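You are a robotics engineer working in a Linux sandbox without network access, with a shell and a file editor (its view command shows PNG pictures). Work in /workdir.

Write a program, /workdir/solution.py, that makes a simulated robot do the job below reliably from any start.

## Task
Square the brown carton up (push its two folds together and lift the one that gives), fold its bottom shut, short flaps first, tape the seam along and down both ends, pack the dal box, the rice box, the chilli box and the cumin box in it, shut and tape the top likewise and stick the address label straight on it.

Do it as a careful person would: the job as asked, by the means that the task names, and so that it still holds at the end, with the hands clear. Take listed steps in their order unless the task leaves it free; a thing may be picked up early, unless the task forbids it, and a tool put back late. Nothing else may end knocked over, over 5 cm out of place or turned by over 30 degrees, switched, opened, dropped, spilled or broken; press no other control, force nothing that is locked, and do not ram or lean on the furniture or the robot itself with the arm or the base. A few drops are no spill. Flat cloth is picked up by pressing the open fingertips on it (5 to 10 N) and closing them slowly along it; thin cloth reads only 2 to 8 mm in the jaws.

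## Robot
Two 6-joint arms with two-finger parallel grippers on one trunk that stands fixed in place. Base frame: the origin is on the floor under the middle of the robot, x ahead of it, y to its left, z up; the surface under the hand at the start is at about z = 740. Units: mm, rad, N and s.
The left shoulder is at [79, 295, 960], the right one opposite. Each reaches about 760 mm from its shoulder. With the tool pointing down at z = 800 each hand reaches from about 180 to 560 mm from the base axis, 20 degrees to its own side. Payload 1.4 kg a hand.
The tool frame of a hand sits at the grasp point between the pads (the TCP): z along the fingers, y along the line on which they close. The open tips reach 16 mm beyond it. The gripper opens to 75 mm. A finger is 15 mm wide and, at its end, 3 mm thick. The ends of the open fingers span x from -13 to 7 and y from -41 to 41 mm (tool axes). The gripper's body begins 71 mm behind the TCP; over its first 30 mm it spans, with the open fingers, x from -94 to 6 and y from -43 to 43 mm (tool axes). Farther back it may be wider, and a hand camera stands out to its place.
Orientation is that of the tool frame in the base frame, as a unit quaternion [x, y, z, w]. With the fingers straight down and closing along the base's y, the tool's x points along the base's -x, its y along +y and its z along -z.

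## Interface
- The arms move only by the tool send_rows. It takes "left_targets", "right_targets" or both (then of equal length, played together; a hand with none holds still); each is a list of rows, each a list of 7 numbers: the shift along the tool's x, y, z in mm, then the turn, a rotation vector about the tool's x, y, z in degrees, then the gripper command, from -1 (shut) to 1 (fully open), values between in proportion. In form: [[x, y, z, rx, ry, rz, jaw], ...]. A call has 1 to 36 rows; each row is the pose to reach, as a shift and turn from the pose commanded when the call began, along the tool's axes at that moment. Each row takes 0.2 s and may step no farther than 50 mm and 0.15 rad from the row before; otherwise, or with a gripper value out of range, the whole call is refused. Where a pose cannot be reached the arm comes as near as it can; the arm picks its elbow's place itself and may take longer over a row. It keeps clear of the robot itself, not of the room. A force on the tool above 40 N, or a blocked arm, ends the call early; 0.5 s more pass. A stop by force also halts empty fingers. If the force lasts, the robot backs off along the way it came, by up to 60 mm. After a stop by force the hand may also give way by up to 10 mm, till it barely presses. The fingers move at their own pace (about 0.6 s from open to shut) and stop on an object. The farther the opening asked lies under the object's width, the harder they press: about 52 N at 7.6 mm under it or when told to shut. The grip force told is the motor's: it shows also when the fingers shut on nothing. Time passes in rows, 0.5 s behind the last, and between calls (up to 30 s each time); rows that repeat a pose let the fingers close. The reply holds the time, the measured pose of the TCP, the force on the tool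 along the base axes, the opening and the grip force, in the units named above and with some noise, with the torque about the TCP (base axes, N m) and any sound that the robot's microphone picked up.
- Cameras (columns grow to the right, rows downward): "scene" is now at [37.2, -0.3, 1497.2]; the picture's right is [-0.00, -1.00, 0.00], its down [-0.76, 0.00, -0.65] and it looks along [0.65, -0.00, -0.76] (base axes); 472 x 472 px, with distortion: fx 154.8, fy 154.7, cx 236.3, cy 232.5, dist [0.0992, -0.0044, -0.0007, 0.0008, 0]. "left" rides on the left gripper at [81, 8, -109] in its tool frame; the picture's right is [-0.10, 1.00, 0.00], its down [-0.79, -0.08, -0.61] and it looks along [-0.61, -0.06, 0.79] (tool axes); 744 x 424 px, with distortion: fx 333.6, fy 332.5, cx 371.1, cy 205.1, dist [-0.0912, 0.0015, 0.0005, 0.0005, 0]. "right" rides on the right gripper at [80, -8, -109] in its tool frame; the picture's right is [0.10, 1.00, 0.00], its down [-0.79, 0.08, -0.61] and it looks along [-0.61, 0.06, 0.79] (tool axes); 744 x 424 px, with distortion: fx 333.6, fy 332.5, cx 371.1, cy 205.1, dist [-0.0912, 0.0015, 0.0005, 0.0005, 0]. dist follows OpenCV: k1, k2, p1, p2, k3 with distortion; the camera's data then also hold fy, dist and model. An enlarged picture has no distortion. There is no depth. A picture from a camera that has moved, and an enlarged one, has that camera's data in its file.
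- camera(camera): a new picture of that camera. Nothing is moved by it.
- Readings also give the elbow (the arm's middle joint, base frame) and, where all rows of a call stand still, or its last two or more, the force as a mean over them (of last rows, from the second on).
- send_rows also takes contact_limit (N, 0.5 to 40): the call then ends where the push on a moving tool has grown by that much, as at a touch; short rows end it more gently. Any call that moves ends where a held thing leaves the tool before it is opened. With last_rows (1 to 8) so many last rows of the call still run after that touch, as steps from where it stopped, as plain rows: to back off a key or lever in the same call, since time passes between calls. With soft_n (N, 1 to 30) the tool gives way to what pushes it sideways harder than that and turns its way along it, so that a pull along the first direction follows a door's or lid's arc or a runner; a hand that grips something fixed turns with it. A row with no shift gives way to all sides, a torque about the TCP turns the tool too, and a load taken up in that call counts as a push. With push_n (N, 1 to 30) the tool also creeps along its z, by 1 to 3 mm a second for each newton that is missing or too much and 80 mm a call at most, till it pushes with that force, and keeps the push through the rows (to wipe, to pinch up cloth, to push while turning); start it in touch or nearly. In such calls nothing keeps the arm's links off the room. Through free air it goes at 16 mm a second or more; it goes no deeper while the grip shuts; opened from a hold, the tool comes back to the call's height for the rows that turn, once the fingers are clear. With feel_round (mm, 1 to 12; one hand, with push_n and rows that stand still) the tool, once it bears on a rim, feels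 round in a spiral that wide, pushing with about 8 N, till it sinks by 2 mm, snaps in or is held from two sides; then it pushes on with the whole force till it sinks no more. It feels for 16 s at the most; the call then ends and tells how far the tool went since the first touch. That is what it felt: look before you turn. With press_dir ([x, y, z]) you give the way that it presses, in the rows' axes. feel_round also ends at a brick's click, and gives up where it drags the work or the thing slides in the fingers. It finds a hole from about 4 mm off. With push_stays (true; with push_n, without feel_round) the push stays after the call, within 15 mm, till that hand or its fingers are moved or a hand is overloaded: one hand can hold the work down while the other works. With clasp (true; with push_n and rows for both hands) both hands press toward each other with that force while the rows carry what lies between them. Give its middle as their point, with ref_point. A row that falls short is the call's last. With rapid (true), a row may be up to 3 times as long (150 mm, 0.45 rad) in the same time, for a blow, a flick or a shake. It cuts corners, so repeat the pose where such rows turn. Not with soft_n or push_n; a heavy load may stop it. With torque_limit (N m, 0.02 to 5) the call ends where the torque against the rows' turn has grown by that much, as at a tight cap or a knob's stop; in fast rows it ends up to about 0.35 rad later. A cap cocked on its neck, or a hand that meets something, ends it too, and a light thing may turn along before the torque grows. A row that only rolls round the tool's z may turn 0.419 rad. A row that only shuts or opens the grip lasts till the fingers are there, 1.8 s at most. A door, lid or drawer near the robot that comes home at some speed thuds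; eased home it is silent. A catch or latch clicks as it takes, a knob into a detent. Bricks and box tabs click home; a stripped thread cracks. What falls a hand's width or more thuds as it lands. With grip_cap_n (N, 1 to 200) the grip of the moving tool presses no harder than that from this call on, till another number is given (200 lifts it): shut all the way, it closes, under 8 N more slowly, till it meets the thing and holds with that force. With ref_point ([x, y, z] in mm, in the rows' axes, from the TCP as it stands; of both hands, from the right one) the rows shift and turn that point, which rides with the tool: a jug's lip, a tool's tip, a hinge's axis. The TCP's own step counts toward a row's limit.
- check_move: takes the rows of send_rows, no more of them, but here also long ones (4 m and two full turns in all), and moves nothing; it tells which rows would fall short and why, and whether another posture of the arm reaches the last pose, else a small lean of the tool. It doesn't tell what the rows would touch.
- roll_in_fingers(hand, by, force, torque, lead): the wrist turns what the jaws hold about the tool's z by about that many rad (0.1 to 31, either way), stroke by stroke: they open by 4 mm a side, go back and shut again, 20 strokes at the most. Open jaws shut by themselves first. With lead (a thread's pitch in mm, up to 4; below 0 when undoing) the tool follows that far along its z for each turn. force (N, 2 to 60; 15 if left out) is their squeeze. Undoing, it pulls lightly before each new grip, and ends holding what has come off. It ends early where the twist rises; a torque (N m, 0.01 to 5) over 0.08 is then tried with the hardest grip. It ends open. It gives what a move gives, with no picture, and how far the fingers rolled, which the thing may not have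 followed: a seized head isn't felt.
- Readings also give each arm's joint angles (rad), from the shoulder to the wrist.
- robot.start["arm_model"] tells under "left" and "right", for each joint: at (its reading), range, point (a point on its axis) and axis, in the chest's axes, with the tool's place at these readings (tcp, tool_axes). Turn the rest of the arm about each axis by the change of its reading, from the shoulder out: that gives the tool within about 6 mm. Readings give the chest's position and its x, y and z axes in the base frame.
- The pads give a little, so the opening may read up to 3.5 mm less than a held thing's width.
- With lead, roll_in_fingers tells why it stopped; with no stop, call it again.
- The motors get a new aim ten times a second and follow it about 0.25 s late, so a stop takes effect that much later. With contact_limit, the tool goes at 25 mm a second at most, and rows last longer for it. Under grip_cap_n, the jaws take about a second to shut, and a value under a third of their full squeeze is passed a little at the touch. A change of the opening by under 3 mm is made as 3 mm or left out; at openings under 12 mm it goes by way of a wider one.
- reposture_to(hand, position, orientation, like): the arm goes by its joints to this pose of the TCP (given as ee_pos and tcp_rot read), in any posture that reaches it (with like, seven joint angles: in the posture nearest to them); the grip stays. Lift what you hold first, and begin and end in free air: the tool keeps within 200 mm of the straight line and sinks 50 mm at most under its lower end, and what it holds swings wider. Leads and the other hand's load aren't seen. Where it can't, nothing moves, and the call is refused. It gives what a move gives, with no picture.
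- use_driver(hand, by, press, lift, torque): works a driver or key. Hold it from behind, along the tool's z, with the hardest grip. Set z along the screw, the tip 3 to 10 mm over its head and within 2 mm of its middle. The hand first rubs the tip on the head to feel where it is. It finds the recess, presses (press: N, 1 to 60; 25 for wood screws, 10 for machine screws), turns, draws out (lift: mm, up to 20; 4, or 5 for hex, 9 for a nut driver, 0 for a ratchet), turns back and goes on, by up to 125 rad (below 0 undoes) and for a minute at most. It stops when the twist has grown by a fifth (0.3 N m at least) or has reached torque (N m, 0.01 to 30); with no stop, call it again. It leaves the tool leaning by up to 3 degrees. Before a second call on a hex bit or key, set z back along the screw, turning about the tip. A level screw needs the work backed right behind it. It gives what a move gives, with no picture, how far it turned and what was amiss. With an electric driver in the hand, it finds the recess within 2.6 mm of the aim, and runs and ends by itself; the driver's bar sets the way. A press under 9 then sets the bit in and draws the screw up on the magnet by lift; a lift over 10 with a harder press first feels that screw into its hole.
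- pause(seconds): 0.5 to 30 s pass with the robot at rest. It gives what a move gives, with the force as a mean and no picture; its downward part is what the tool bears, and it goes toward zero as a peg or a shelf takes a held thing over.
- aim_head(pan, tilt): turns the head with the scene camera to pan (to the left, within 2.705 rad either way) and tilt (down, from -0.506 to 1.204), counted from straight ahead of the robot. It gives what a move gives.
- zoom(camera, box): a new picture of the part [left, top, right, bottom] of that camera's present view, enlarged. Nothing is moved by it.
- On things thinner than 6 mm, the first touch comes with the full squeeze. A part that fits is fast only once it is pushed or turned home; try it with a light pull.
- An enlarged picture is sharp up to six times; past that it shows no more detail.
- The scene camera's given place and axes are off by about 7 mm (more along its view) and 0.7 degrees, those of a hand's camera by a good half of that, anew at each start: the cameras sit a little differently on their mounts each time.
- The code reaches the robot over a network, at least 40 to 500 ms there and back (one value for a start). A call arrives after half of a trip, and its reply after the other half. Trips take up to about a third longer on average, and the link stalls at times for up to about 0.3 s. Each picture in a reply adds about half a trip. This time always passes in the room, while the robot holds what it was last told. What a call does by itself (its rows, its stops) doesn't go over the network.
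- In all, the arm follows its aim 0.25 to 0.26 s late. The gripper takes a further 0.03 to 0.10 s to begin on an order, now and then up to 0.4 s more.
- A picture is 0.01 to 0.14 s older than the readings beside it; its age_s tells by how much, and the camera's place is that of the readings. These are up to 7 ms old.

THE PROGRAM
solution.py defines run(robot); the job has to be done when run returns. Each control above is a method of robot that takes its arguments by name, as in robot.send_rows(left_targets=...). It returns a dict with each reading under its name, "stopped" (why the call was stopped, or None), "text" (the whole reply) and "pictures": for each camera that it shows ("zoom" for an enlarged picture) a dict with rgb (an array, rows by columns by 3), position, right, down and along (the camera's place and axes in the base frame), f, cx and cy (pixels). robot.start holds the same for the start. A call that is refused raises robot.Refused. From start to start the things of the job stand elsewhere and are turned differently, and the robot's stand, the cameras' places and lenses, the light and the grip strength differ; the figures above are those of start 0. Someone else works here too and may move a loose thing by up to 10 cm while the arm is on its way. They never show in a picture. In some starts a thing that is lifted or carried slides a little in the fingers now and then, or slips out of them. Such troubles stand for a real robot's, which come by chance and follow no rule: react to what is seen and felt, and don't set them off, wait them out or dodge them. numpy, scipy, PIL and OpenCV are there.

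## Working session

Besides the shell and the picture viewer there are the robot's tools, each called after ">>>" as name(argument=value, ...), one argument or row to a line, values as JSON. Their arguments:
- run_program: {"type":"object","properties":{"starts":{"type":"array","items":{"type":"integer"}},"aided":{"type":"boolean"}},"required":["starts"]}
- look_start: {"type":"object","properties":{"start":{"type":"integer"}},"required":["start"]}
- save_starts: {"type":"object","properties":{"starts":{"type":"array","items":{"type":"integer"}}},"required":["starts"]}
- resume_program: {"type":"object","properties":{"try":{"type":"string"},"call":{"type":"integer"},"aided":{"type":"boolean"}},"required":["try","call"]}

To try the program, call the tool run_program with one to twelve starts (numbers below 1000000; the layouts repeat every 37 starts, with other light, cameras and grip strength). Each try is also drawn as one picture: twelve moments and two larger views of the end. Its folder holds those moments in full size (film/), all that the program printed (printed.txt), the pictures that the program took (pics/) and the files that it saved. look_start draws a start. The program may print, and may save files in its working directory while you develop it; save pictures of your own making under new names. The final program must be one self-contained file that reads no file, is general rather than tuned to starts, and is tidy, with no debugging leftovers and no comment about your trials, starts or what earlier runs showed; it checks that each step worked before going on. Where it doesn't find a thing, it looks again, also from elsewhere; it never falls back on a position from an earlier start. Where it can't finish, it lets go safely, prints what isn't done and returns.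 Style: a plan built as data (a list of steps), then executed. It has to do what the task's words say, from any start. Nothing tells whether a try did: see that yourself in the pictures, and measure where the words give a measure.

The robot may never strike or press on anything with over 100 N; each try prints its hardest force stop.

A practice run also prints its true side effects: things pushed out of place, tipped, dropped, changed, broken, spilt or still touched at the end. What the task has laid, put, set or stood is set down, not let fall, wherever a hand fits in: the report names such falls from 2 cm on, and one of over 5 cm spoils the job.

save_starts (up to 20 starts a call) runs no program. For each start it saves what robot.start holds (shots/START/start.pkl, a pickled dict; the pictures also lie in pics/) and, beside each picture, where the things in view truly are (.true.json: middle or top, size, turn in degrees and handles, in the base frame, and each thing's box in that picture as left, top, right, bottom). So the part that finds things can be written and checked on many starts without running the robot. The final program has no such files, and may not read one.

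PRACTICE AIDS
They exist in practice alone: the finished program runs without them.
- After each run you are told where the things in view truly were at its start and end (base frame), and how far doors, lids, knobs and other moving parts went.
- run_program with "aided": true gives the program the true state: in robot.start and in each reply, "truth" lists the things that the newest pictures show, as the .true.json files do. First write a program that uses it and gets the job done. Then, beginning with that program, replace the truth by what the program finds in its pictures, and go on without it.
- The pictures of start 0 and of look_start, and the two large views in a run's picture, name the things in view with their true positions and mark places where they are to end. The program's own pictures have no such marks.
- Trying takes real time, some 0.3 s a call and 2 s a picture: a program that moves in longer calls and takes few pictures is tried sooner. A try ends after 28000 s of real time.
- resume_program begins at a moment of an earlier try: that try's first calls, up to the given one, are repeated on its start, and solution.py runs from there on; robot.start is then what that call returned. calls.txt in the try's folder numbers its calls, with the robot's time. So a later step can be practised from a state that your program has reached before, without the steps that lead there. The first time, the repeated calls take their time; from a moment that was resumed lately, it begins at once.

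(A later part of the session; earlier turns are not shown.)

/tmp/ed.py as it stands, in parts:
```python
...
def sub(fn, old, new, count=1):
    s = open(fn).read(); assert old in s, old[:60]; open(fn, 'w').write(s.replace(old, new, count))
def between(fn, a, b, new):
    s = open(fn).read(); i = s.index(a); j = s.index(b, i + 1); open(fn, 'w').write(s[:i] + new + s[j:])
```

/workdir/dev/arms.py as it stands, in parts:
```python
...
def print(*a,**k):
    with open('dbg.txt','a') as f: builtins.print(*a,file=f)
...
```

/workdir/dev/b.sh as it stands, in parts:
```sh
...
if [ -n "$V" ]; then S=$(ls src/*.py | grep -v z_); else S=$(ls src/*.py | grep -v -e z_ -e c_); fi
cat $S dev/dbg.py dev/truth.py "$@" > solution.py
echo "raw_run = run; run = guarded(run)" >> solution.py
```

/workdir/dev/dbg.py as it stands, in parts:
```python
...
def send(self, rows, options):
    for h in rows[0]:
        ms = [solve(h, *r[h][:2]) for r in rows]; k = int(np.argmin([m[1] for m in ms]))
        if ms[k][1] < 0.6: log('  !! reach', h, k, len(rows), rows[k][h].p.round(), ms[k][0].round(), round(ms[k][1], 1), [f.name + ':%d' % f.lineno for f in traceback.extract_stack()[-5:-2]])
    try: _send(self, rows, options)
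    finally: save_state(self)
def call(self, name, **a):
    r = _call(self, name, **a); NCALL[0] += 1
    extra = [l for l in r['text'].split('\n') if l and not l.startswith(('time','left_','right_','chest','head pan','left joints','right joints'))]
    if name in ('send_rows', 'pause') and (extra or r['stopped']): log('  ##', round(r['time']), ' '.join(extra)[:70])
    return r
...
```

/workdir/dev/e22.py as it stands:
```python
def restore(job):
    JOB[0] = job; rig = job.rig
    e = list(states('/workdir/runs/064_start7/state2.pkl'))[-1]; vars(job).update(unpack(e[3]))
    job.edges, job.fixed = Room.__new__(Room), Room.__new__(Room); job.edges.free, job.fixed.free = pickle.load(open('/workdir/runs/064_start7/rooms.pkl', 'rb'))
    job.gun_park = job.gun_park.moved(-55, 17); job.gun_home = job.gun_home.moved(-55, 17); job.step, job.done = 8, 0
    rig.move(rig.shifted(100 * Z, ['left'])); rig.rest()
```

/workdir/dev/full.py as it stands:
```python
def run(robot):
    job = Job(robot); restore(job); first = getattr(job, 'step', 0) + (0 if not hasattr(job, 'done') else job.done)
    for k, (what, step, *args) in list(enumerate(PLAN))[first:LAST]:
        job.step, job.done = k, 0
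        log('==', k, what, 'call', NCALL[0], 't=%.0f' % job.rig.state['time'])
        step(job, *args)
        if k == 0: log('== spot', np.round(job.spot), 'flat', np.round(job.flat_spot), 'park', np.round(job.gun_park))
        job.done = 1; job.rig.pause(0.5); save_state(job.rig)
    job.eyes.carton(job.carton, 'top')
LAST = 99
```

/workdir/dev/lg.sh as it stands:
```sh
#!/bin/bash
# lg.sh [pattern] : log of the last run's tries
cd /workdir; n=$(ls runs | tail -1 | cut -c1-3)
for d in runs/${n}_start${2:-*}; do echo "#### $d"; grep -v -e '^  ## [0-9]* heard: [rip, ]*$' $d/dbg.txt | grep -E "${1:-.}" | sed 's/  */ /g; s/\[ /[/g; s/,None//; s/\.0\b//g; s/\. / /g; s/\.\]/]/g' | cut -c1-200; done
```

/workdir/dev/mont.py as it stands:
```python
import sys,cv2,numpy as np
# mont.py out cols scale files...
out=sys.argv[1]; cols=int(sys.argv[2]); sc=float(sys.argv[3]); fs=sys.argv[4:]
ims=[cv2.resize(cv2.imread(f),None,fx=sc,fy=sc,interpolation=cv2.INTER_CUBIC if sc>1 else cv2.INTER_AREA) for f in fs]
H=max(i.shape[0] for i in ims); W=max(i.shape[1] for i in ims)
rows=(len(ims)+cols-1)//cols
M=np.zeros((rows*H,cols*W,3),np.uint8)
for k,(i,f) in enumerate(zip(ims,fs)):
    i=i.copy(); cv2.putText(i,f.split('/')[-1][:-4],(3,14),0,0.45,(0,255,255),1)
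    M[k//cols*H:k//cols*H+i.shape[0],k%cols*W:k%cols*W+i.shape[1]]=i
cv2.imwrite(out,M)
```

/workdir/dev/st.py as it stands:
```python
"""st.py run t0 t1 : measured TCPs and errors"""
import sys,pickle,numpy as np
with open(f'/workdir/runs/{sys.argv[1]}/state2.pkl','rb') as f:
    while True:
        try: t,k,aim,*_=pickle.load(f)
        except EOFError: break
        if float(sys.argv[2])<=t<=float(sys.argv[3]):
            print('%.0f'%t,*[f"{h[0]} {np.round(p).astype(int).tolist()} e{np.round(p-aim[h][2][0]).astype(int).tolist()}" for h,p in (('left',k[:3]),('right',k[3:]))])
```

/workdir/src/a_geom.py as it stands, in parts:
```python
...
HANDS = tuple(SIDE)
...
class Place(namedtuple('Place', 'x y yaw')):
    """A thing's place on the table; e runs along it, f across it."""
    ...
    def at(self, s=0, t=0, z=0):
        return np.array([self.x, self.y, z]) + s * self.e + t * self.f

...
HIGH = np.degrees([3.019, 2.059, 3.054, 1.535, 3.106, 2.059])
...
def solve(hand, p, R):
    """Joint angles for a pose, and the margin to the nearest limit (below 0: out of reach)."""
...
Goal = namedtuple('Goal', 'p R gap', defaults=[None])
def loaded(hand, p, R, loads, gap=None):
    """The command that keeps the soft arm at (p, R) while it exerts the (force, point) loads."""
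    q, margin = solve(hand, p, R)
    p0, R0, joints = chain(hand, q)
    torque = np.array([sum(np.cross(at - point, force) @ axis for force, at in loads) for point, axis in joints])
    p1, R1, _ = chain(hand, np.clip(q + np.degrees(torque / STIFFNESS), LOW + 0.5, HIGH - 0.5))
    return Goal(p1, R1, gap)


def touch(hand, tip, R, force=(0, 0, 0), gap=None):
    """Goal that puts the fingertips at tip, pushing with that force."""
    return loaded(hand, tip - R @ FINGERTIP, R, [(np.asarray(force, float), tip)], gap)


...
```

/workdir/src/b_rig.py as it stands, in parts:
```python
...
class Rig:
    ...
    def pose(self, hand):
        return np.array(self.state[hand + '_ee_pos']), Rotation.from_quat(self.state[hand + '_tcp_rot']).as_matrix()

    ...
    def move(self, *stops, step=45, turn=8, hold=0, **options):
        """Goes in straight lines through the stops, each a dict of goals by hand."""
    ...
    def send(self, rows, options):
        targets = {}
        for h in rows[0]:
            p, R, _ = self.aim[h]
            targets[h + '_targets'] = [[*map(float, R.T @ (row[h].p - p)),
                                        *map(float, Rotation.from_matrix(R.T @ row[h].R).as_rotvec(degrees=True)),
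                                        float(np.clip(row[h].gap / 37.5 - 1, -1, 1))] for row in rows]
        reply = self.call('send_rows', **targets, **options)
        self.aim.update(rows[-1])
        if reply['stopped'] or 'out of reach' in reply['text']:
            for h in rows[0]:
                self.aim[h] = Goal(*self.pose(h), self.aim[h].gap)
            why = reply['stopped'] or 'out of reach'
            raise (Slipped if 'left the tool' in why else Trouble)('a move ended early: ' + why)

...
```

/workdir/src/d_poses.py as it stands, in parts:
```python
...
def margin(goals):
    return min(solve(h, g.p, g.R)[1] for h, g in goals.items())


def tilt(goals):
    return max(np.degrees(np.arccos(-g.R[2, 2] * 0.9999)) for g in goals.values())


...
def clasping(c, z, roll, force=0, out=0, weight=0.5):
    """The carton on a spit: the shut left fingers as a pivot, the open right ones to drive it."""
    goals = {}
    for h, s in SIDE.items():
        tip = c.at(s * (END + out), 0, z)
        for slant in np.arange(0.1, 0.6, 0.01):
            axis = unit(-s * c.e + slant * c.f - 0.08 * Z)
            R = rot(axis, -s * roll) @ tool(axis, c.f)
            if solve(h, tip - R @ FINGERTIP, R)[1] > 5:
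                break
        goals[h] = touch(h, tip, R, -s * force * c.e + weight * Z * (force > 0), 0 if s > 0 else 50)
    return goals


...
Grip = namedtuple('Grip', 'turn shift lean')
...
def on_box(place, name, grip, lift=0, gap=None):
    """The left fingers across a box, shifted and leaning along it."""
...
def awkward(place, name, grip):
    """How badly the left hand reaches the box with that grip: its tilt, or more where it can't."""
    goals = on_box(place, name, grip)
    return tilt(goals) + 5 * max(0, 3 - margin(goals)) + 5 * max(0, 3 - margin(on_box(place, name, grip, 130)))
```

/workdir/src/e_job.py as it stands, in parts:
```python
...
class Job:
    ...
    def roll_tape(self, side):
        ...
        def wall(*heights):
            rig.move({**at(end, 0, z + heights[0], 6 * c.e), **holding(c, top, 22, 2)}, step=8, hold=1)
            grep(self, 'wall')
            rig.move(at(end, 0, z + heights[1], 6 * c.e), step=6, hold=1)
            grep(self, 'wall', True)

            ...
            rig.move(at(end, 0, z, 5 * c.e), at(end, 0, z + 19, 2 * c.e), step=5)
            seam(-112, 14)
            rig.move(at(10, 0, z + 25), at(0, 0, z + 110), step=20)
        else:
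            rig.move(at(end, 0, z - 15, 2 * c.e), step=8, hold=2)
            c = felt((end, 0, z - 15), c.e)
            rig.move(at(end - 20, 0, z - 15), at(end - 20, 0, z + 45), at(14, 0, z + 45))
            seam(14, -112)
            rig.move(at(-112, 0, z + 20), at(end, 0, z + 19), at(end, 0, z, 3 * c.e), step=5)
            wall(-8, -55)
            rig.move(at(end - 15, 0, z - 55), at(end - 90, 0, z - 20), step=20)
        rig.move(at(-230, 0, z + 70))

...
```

```bash
cd /workdir; grep -E 'rip|!! reach left' runs/066_start7/dbg.txt | cut -c1-130 | head -12; python3 dev/mont.py v/a.png 3 1 $(ls runs/066_start7/pics/*zoom.png | tail -5 | sed -n '1p;3p;5p'); cat > /tmp/t.py <<'EOF'
exec(open('dev/lab.py').read())
for c in (Place(460,41,93),Place(448,41,93),Place(440,60,97),Place(450,0,90)):
    for z,roll in ((855,8),(908,8),(908,100),(908,188),(809,188),(832,25),(920,115)):
        g=clasping(c,z,roll,10); print(c[:],z,roll,*[(np.round(solve(h,*g[h][:2])[0]).astype(int).tolist(),round(solve(h,*g[h][:2])[1],1),round(np.degrees(np.arcsin(g[h].R[:,2]@c.f)))) for h in HANDS]) if margin(g)<2.5 else 0
EOF
python3 /tmp/t.py
```

```text
  ## 565 heard: rip
  ## 569 heard: rip, rip, rip
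  ## 579 heard: rip
  ## 701 heard: rip
  ## 705 heard: rip, rip, rip
  ## 718 heard: rip, snap
(460, 41, 93) 908 100 ([-3, 27, 124, -21, 4, -30], np.float64(1.8), 3) ([9, 34, 116, -32, 7, -18], np.float64(5.2), 1)
(460, 41, 93) 832 25 ([-3, 43, 136, -51, 3, -104], np.float64(1.0), 2) ([9, 48, 127, -59, 6, -92], np.float64(4.3), -1)
(448, 41, 93) 908 100 ([-4, 25, 128, -25, 4, -28], np.float64(2.1), 4) ([9, 32, 119, -34, 7, -18], np.float64(5.4), 1)
(448, 41, 93) 832 25 ([-3, 42, 139, -52, 3, -105], np.float64(0.9), 3) ([10, 47, 130, -62, 7, -91], np.float64(4.5), -1)
(448, 41, 93) 920 115 ([-4, 25, 125, -20, 4, -14], np.float64(2.4), 4) ([9, 32, 116, -30, 8, -4], np.float64(5.8), 1)
(440, 60, 97) 908 100 ([-7, 21, 135, -28, 4, -28], np.float64(2.3), 4) ([11, 34, 114, -26, 6, -22], np.float64(4.0), 1)
(440, 60, 97) 832 25 ([-7, 41, 145, -58, 3, -104], np.float64(1.1), 2) ([12, 48, 126, -53, 5, -96], np.float64(3.1), -1)
(450, 0, 90) 908 100 ([3, 29, 121, -21, 4, -29], np.float64(2.4), 1) ([3, 29, 121, -21, 4, -29], np.float64(2.4), 1)
(450, 0, 90) 832 25 ([3, 44, 133, -50, 4, -102], np.float64(1.7), 0) ([3, 44, 133, -50, 4, -102], np.float64(1.7), 0)
```

View /workdir/v/a.png

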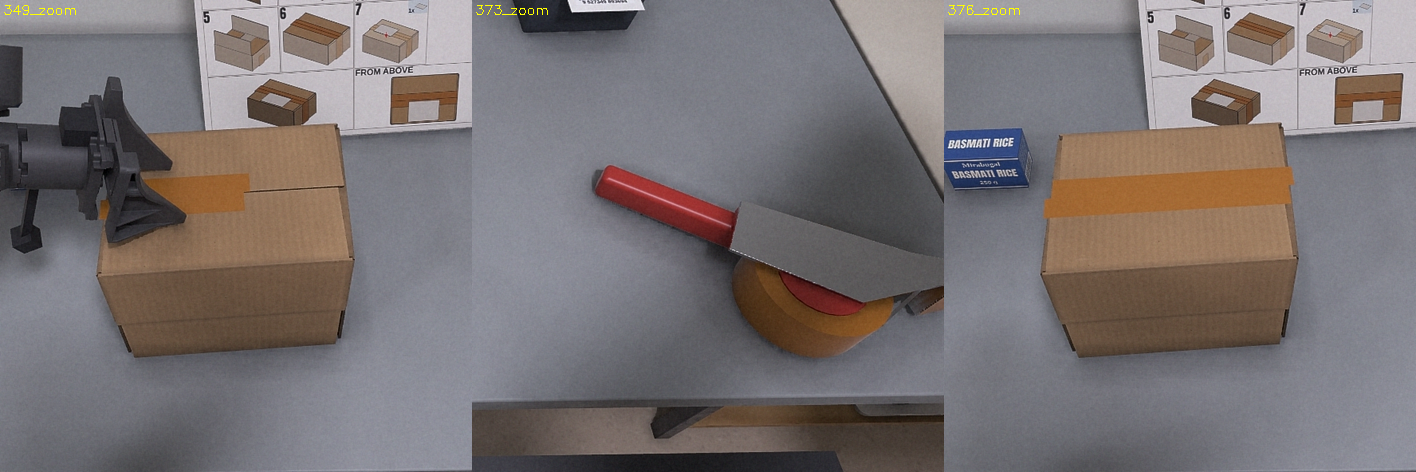

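```bash
cd /workdir; cat > /tmp/e1.py <<'EOF'
exec(open('dev/ed.py').read())
sub('src/e_job.py', "rig.move(at(-112, 0, z + 20), at(end, 0, z + 19), at(end, 0, z, 3 * c.e), step=5)\n            wall(-8, -55)",
 "rig.move(at(-112, 0, z + 25), at(end - 22, 0, z + 25), at(end - 22, 0, z - 10), step=12, hold=1)\n            wall(-10, -60)")
sub('src/d_poses.py', "[1] > 5:\n                break\n        goals[h] = touch(h, tip, R, -s * force", "[1] > 8:\n                break\n        goals[h] = touch(h, tip, R, -s * force")
sub('src/a_geom.py', "LOW + 0.5, HIGH - 0.5", "LOW + 1.5, HIGH - 1.5")
between('src/b_rig.py', "        if reply['stopped'] or", '    def arc', '''        if reply['stopped'] or 'now the measured' in reply['text']:
            for h in rows[0]:
                self.aim[h] = Goal(*self.pose(h), self.aim[h].gap)
        if reply['stopped']:
            raise (Slipped if 'left the tool' in reply['stopped'] else Trouble)('a move ended early: ' + reply['stopped'])

''')
sub('dev/dbg.py', "' '.join(extra)[:70])", "' '.join(extra)[:330 if 'reach' in r['text'] else 70])")
sub('dev/dbg.py', "if ms[k][1] < 0.6", "if ms[k][1] < 0.3")
EOF
python3 /tmp/e1.py; dev/b.sh dev/full.py; for f in 1 -1 ; do FACE=$f L=1 S=7 python3 dev/dry2.py 2>&1 | grep -v -e '^== [0-9]' -e 'low 7[12]' -e fold_long -e turn_round | cut -c1-170 | head -8; done; dev/b.sh dev/e22.py dev/full.py
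```

```text
== spot [448.  41.  93.] flat [447.  66.  93.] park [ 360. -500. -106.]
dry ok 1179 s 353 calls
== spot [448.  41.  93.] flat [447.  66.  93.] park [ 360. -500. -106.]
dry ok 1187 s 361 calls
```

>>> resume_program(
  try="064_start7",
  call=204,
  aided=true,
)

```text
start 7: the program ran to its end; ended at 958 s after 218 calls; force stops 0; side effects: none; picture: runs/067_start7/film.png
truly, at the start (base frame, mm): dal box middle [325.0, 212.0, 773.0], turned 136.0 degrees; brown carton inside top [411.0, -1.0, 828.0], turned -85.0 degrees; rice box middle [560.0, 304.0, 773.0], turned 102.0 degrees; chilli box middle [635.0, 34.0, 770.0], turned -93.0 degrees; cumin box middle [468.0, 210.0, 770.0], turned 0.0 degrees; address label middle [659.0, -411.0, 815.0], turned -89.0 degrees; brown carton back bottom flap middle [378.0, -175.0, 752.0], turned to 0.0 degrees (shut 90.0, open 0.0); brown carton front bottom flap middle [362.0, -6.0, 742.0], turned to 0.0 degrees (shut 90.0, open 0.0); brown carton back wall middle [471.0, -166.0, 752.0], turned to 178.0 degrees (shut 90.0, open 0.0); brown carton left bottom flap middle [362.0, 30.0, 749.0], turned to 0.0 degrees (shut 90.0, open 0.0); brown carton left wall middle [452.0, 38.0, 749.0], turned to 2.0 degrees (shut 90.0, open 0.0); brown carton back top flap middle [565.0, -157.0, 752.0], turned to 0.0 degrees (shut 90.0, open 0.0); brown carton front top flap middle [549.0, 12.0, 742.0], turned to 0.0 degrees (shut 90.0, open 0.0); brown carton left top flap middle [541.0, 47.0, 749.0], turned to 0.0 degrees (shut 90.0, open 0.0); red tape gun middle [436.0, -494.0, 769.0], turned 12.0 degrees
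truly, at the end (base frame, mm): brown carton middle [366.0, 41.0, 792.0], turned 90.0 degrees; dal box middle [469.0, 72.0, 780.0], turned 96.0 degrees; rice box middle [839.0, 303.0, 773.0], turned -91.0 degrees; chilli box middle [612.0, 425.0, 770.0], turned -179.0 degrees; address label middle [659.0, -411.0, 815.0], turned -89.0 degrees; red tape gun middle [341.0, -498.0, 767.0], turned -120.0 degrees; brown carton right wall middle [453.0, 166.0, 792.0], turned to 87.7 degrees (shut 90.0, open 0.0); brown carton right top flap middle [453.0, 165.0, 882.0], turned to 1.4 degrees (shut 90.0, open 0.0); brown carton back wall middle [540.0, 47.0, 792.0], turned to 92.3 degrees (shut 90.0, open 0.0); brown carton back top flap middle [541.0, 47.0, 886.0], turned to -1.5 degrees (shut 90.0, open 0.0); brown carton right bottom flap middle [455.0, 122.0, 746.0], turned to 89.9 degrees (shut 90.0, open 0.0); brown carton back bottom flap middle [497.0, 47.0, 742.0], turned to 90.2 degrees (shut 90.0, open 0.0); light switch rocker middle [934.0, 250.0, 1193.0], turned to 7.0 degrees (shut -7.0, open 7.0); leaflet middle [798.0, -114.0, 873.0], turned -86.0 degrees; brown carton left bottom flap middle [451.0, -35.0, 746.0], turned to 90.0 degrees (shut 90.0, open 0.0)
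truly, parts that move: brown carton back bottom flap turns from 90 (shut) to 0 (open) degrees: 0 at the start, 0 to 90.3 on the way, 90.2 at the end; brown carton front bottom flap turns from 90 (shut) to 0 (open) degrees: 0 at the start, 0 to 90.3 on the way, 90.2 at the end; brown carton back wall turns from 90 (shut) to 0 (open) degrees: 178 at the start, 92.3 to 178 on the way, 92.3 at the end; brown carton left bottom flap turns from 90 (shut) to 0 (open) degrees: 0 at the start, 0 to 91.1 on the way, 90 at the end; brown carton left wall turns from 90 (shut) to 0 (open) degrees: 2 at the start, 2 to 87.7 on the way, 87.7 at the end; brown carton back top flap turns from 90 (shut) to 0 (open) degrees: 0 at the start, -5.8 to 1.1 on the way, -1.5 at the end; brown carton front top flap turns from 90 (shut) to 0 (open) degrees: 0 at the start, -0.2 to 0.6 on the way, 0.6 at the end; brown carton left top flap turns from 90 (shut) to 0 (open) degrees: 0 at the start, 0 to 8.2 on the way, 1.4 at the end
```

```bash
cd /workdir; dev/lg.sh | grep -v -e '!! reach' -e ^felt -e ^top -e ^mid -e creased | sed 's/l tip[^|]*| //; s/^wall.*/wall/' | awk '/^wall/{w=1;next} /roller true/{if(w)print; w=0; next} {print}' | cut -c1-150 | sed -n '4,100p'
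```

```text
 carton bottom [465 48 97] guess [448 41 93]
held t=504 l tip[459 96 920] e[67 -29 90] F[0 -1 21] g66 i:([465,47,921],-83) lw:87.7
== 9 tape one end and half the seam of the bottom call 19 t=505
 gun [446, -438, 767] 173 176 guess [425 -466 159]
 roller true [-101 -24] 945 err [-8 2 4]
 roller true [-90 -10] 942 err [-8 2 6]
 ## 579 heard: rip, snap
taped t=604 i:([466,47,921],-83)
== 10 turn the carton round call 63 t=606
 carton bottom [462 61 133] guess [448 41 135]
 carton bottom [466 58 219] guess [448 41 225]
== 11 hold the bottom down call 86 t=651
 carton bottom [458 41 92] guess [448 41 93]
held t=662 l tip[457 91 921] e[59 -29 89] F[0 -1 22] g67 i:([458,41,921],92) lw:87.7
== 12 tape the other end and half of the bottom call 91 t=663
 gun [359, -501, 767] -123 176 guess [391 -462 -121]
 ## 692 heard: snap
 roller true [-97 -22] 946 err [-7 3 3]
 roller true [-87 -10] 942 err [-8 2 4]
 ## 713 heard: rip, snap
taped t=738 i:([459,41,921],92)
== 13 turn the carton over call 123 t=739
clasped t=749 r tip[458 -75 862] e[15 -18 -1] F[2 -7 0] g50 i:([458,40,922],93) lw:87.7
rolled t=760 r tip[455 -77 908] e[9 -15 -1] F[1 -7 0] g50 C:([347,19,887],102,97) lw:87.7
down t=763 r tip[456 -74 816] e[10 -13 7] F[0 -5 2] g50 C:([346,20,792],103,90) lw:87.7
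 ## 765 the left wrist leant on something, up to 5 N
 ## 767 the left wrist leant on something, up to 4 N
== 14 pack the dal box call 136 t=774
 carton open [429 40 103] guess [448 41 93]
above t=807 l tip[454 59 1010] e[-3 1 -28] F[-5 4 -5] g50 C:([360,36,792],92,90) lw:87.7
 ## 814 the left forearm leant on something, up to 8 N
in t=814 l tip[476 75 792] e[3 2 7] F[-2 2 3] g49 C:([366,42,795],90,91) lw:87.7 btf:-5.2
 ## 815 the left forearm leant on something, up to 8 N
 ## 819 the left forearm leant on something, up to 7 N
 carton open [452 41 90] guess [446 39 92]
 packed dal [31 16] 780 6 3
== 15 pack the rice box call 165 t=826
 rice [680, 298, 773] -103 0 guess [637 303 92]
 rice [723, 299, 773] -98 0 guess [680 298 77]
 ## 884 stopped in row 4 (left hand): the held thing left the tool; the comman
 rice [750, 303, 773] -95 0 guess [723 299 82]
 rice [792, 303, 773] -94 0 guess [750 303 85]
 rice [828, 303, 773] -92 0 guess [792 303 86]
 ## 949 left hand out of reach, approached as far as the arm can: row 4 (row 4: the arm is stretched; short by 5 mm and 0.157 rad)
 ## 958 the left forearm leant on something, up to 13 N stops so far: 1 stoppe
, line 222, in send
 raise (Slipped if 'left the tool' in reply['stopped'] else Trouble)('a move ended early: ' + reply['stopped'])
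<run_path>.Trouble: a move ended early: stopped in row 7 (left hand): the arm was blocked (forearm on something outside); the commanded pose is now th
```

```bash
cd /workdir; python3 dev/st.py 067_start7 826 846 | cut -d r -f1; python3 dev/mont.py v/a.png 3 0.8 $(ls runs/067_start7/pics/*left.png | sed -n '2p') $(ls runs/067_start7/pics/*zoom.png | sed -n '11,12p');  cat > /tmp/t.py <<'EOF'
exec(open('dev/lab.py').read())
for r in (400,450,480,510,540,570,600,630,660):
    p=Place(60+r,300,90); print(r,[round(tilt(on_box(p,'rice',Grip(0,0,0),l))) for l in (0,60,130)],[round(tilt(on_box(p._replace(yaw=180),'rice',Grip(0,0,0),l))) for l in (0,60,130)])
p=Place(637,303,92)
for g in (Grip(0,-19,12),Grip(180,-19,12)): print(awkward(p,'rice',g),[(on_box(p,'rice',g,l)['left'].p.round(),on_box(p,'rice',g,l)['left'].R[:,2].round(2)) for l in (0,40)])
EOF
python3 /tmp/t.py
```

```text
826 l [258, 556, 1048] e[-12, -4, 8] 
830 l [619, 338, 839] e[-11, 16, -13] 
832 l [632, 338, 805] e[1, 17, 13] 
839 l [628, 335, 816] e[-3, 13, 24] 
840 l [628, 336, 806] e[-3, 14, 14] 
842 l [617, 330, 905] e[-12, 8, -17] 
845 l [261, 555, 1051] e[-9, -5, 11] 
400 [1, 1, 1] [1, 1, 1]
450 [1, 1, 1] [1, 1, 3]
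480 [1, 1, 3] [1, 3, 9]
510 [1, 1, 6] [9, 12, 15]
540 [6, 9, 12] [15, 18, 21]
570 [12, 15, 18] [21, 24, 27]
600 [18, 21, 24] [27, 30, 33]
630 [24, 27, 33] [33, 36, 42]
660 [33, 33, 39] [42, 42, 48]
21.237203366412952 [(array([631., 284., 792.]), array([ 0.3 ,  0.21, -0.93])), (array([631., 284., 832.]), array([ 0.3 ,  0.21, -0.93]))]
19.416778615933566 [(array([631., 322., 792.]), array([ 0.26, -0.21, -0.94])), (array([631., 322., 832.]), array([ 0.26, -0.21, -0.94]))]
```

View /workdir/v/a.png

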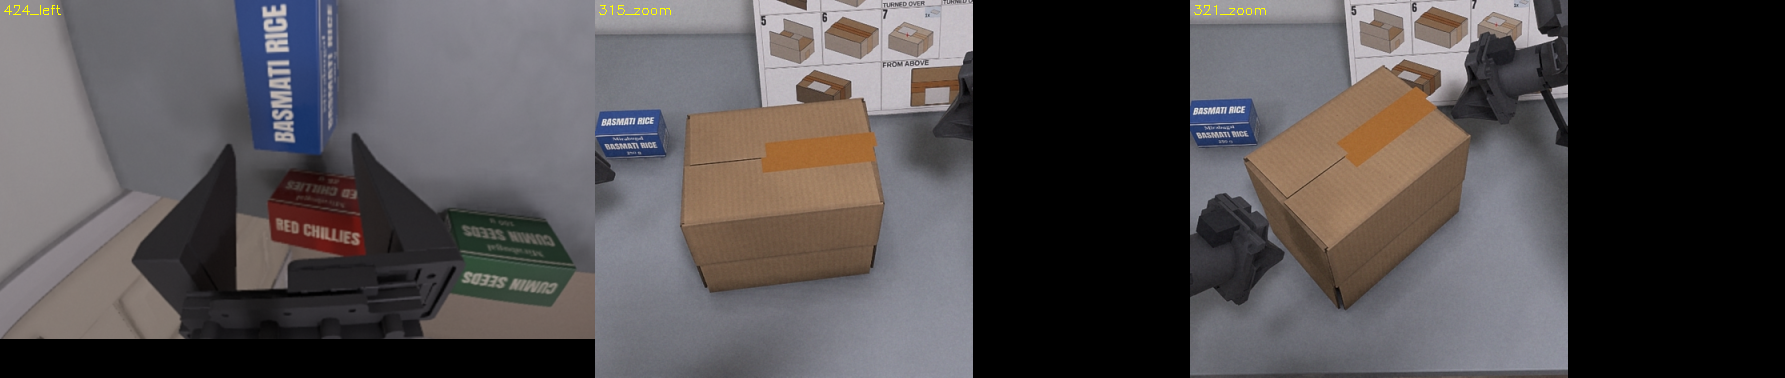

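```bash
cd /workdir; wc src/* dev/*.py | tail -60
```

```text
   158    807   5481 src/a_geom.py
    86    458   3974 src/b_rig.py
    47    220   1872 src/ba_view.py
    55    304   2406 src/bb_table.py
   158   1213   7484 src/d_poses.py
   484   2761  23588 src/e_job.py
   249    898  14089 dev/arms.py
     8     34    545 dev/boxpath.py
    11     46    847 dev/ceil.py
    15     62   1004 dev/clear.py
    75    515   4179 dev/dbg.py
    31    122   2043 dev/dry.py
    68    332   4915 dev/dry2.py
    21     42   1453 dev/e1.py
    28     86   2115 dev/e10.py
    14     47   1092 dev/e11.py
    13     42    895 dev/e12.py
     8     38    925 dev/e13.py
    15     42   1284 dev/e14.py
     9     44    881 dev/e15.py
    14     38    954 dev/e16.py
     8     24    609 dev/e17.py
     9     29    491 dev/e18.py
     9     32    668 dev/e19.py
    22     67   1503 dev/e2.py
    14     42    817 dev/e20.py
    18    179   1303 dev/e21.py
     6     40    483 dev/e22.py
    15     31    714 dev/e3.py
    20     50   1173 dev/e4.py
    21     55   1465 dev/e5.py
    18     47   1122 dev/e6.py
    31     98   2256 dev/e7.py
    17     40   1043 dev/e8.py
    13     41    690 dev/e9.py
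     5     42    275 dev/ed.py
    13     30    468 dev/fitk.py
    10     62    569 dev/full.py
    40     93   1817 dev/kin.py
    23     95   1405 dev/lab.py
    26     74   1230 dev/lib0.py
    11     43    598 dev/mont.py
    31     97   1643 dev/s1.py
    18     47    864 dev/s2.py
     8     22    512 dev/s3.py
     8     33    452 dev/st.py
    10     26    576 dev/sv.py
    19     49    898 dev/t1.py
    22     70   1341 dev/t2.py
    20     67   1280 dev/t3.py
    78    633   4897 dev/truth.py
    27     66   1611 dev/vw.py
    10     55    549 dev/x1.py
    12     83    797 dev/x2.py
    18    203   1459 dev/x3.py
    20    186   1582 dev/x4.py
  2217  11002 121186 total
```

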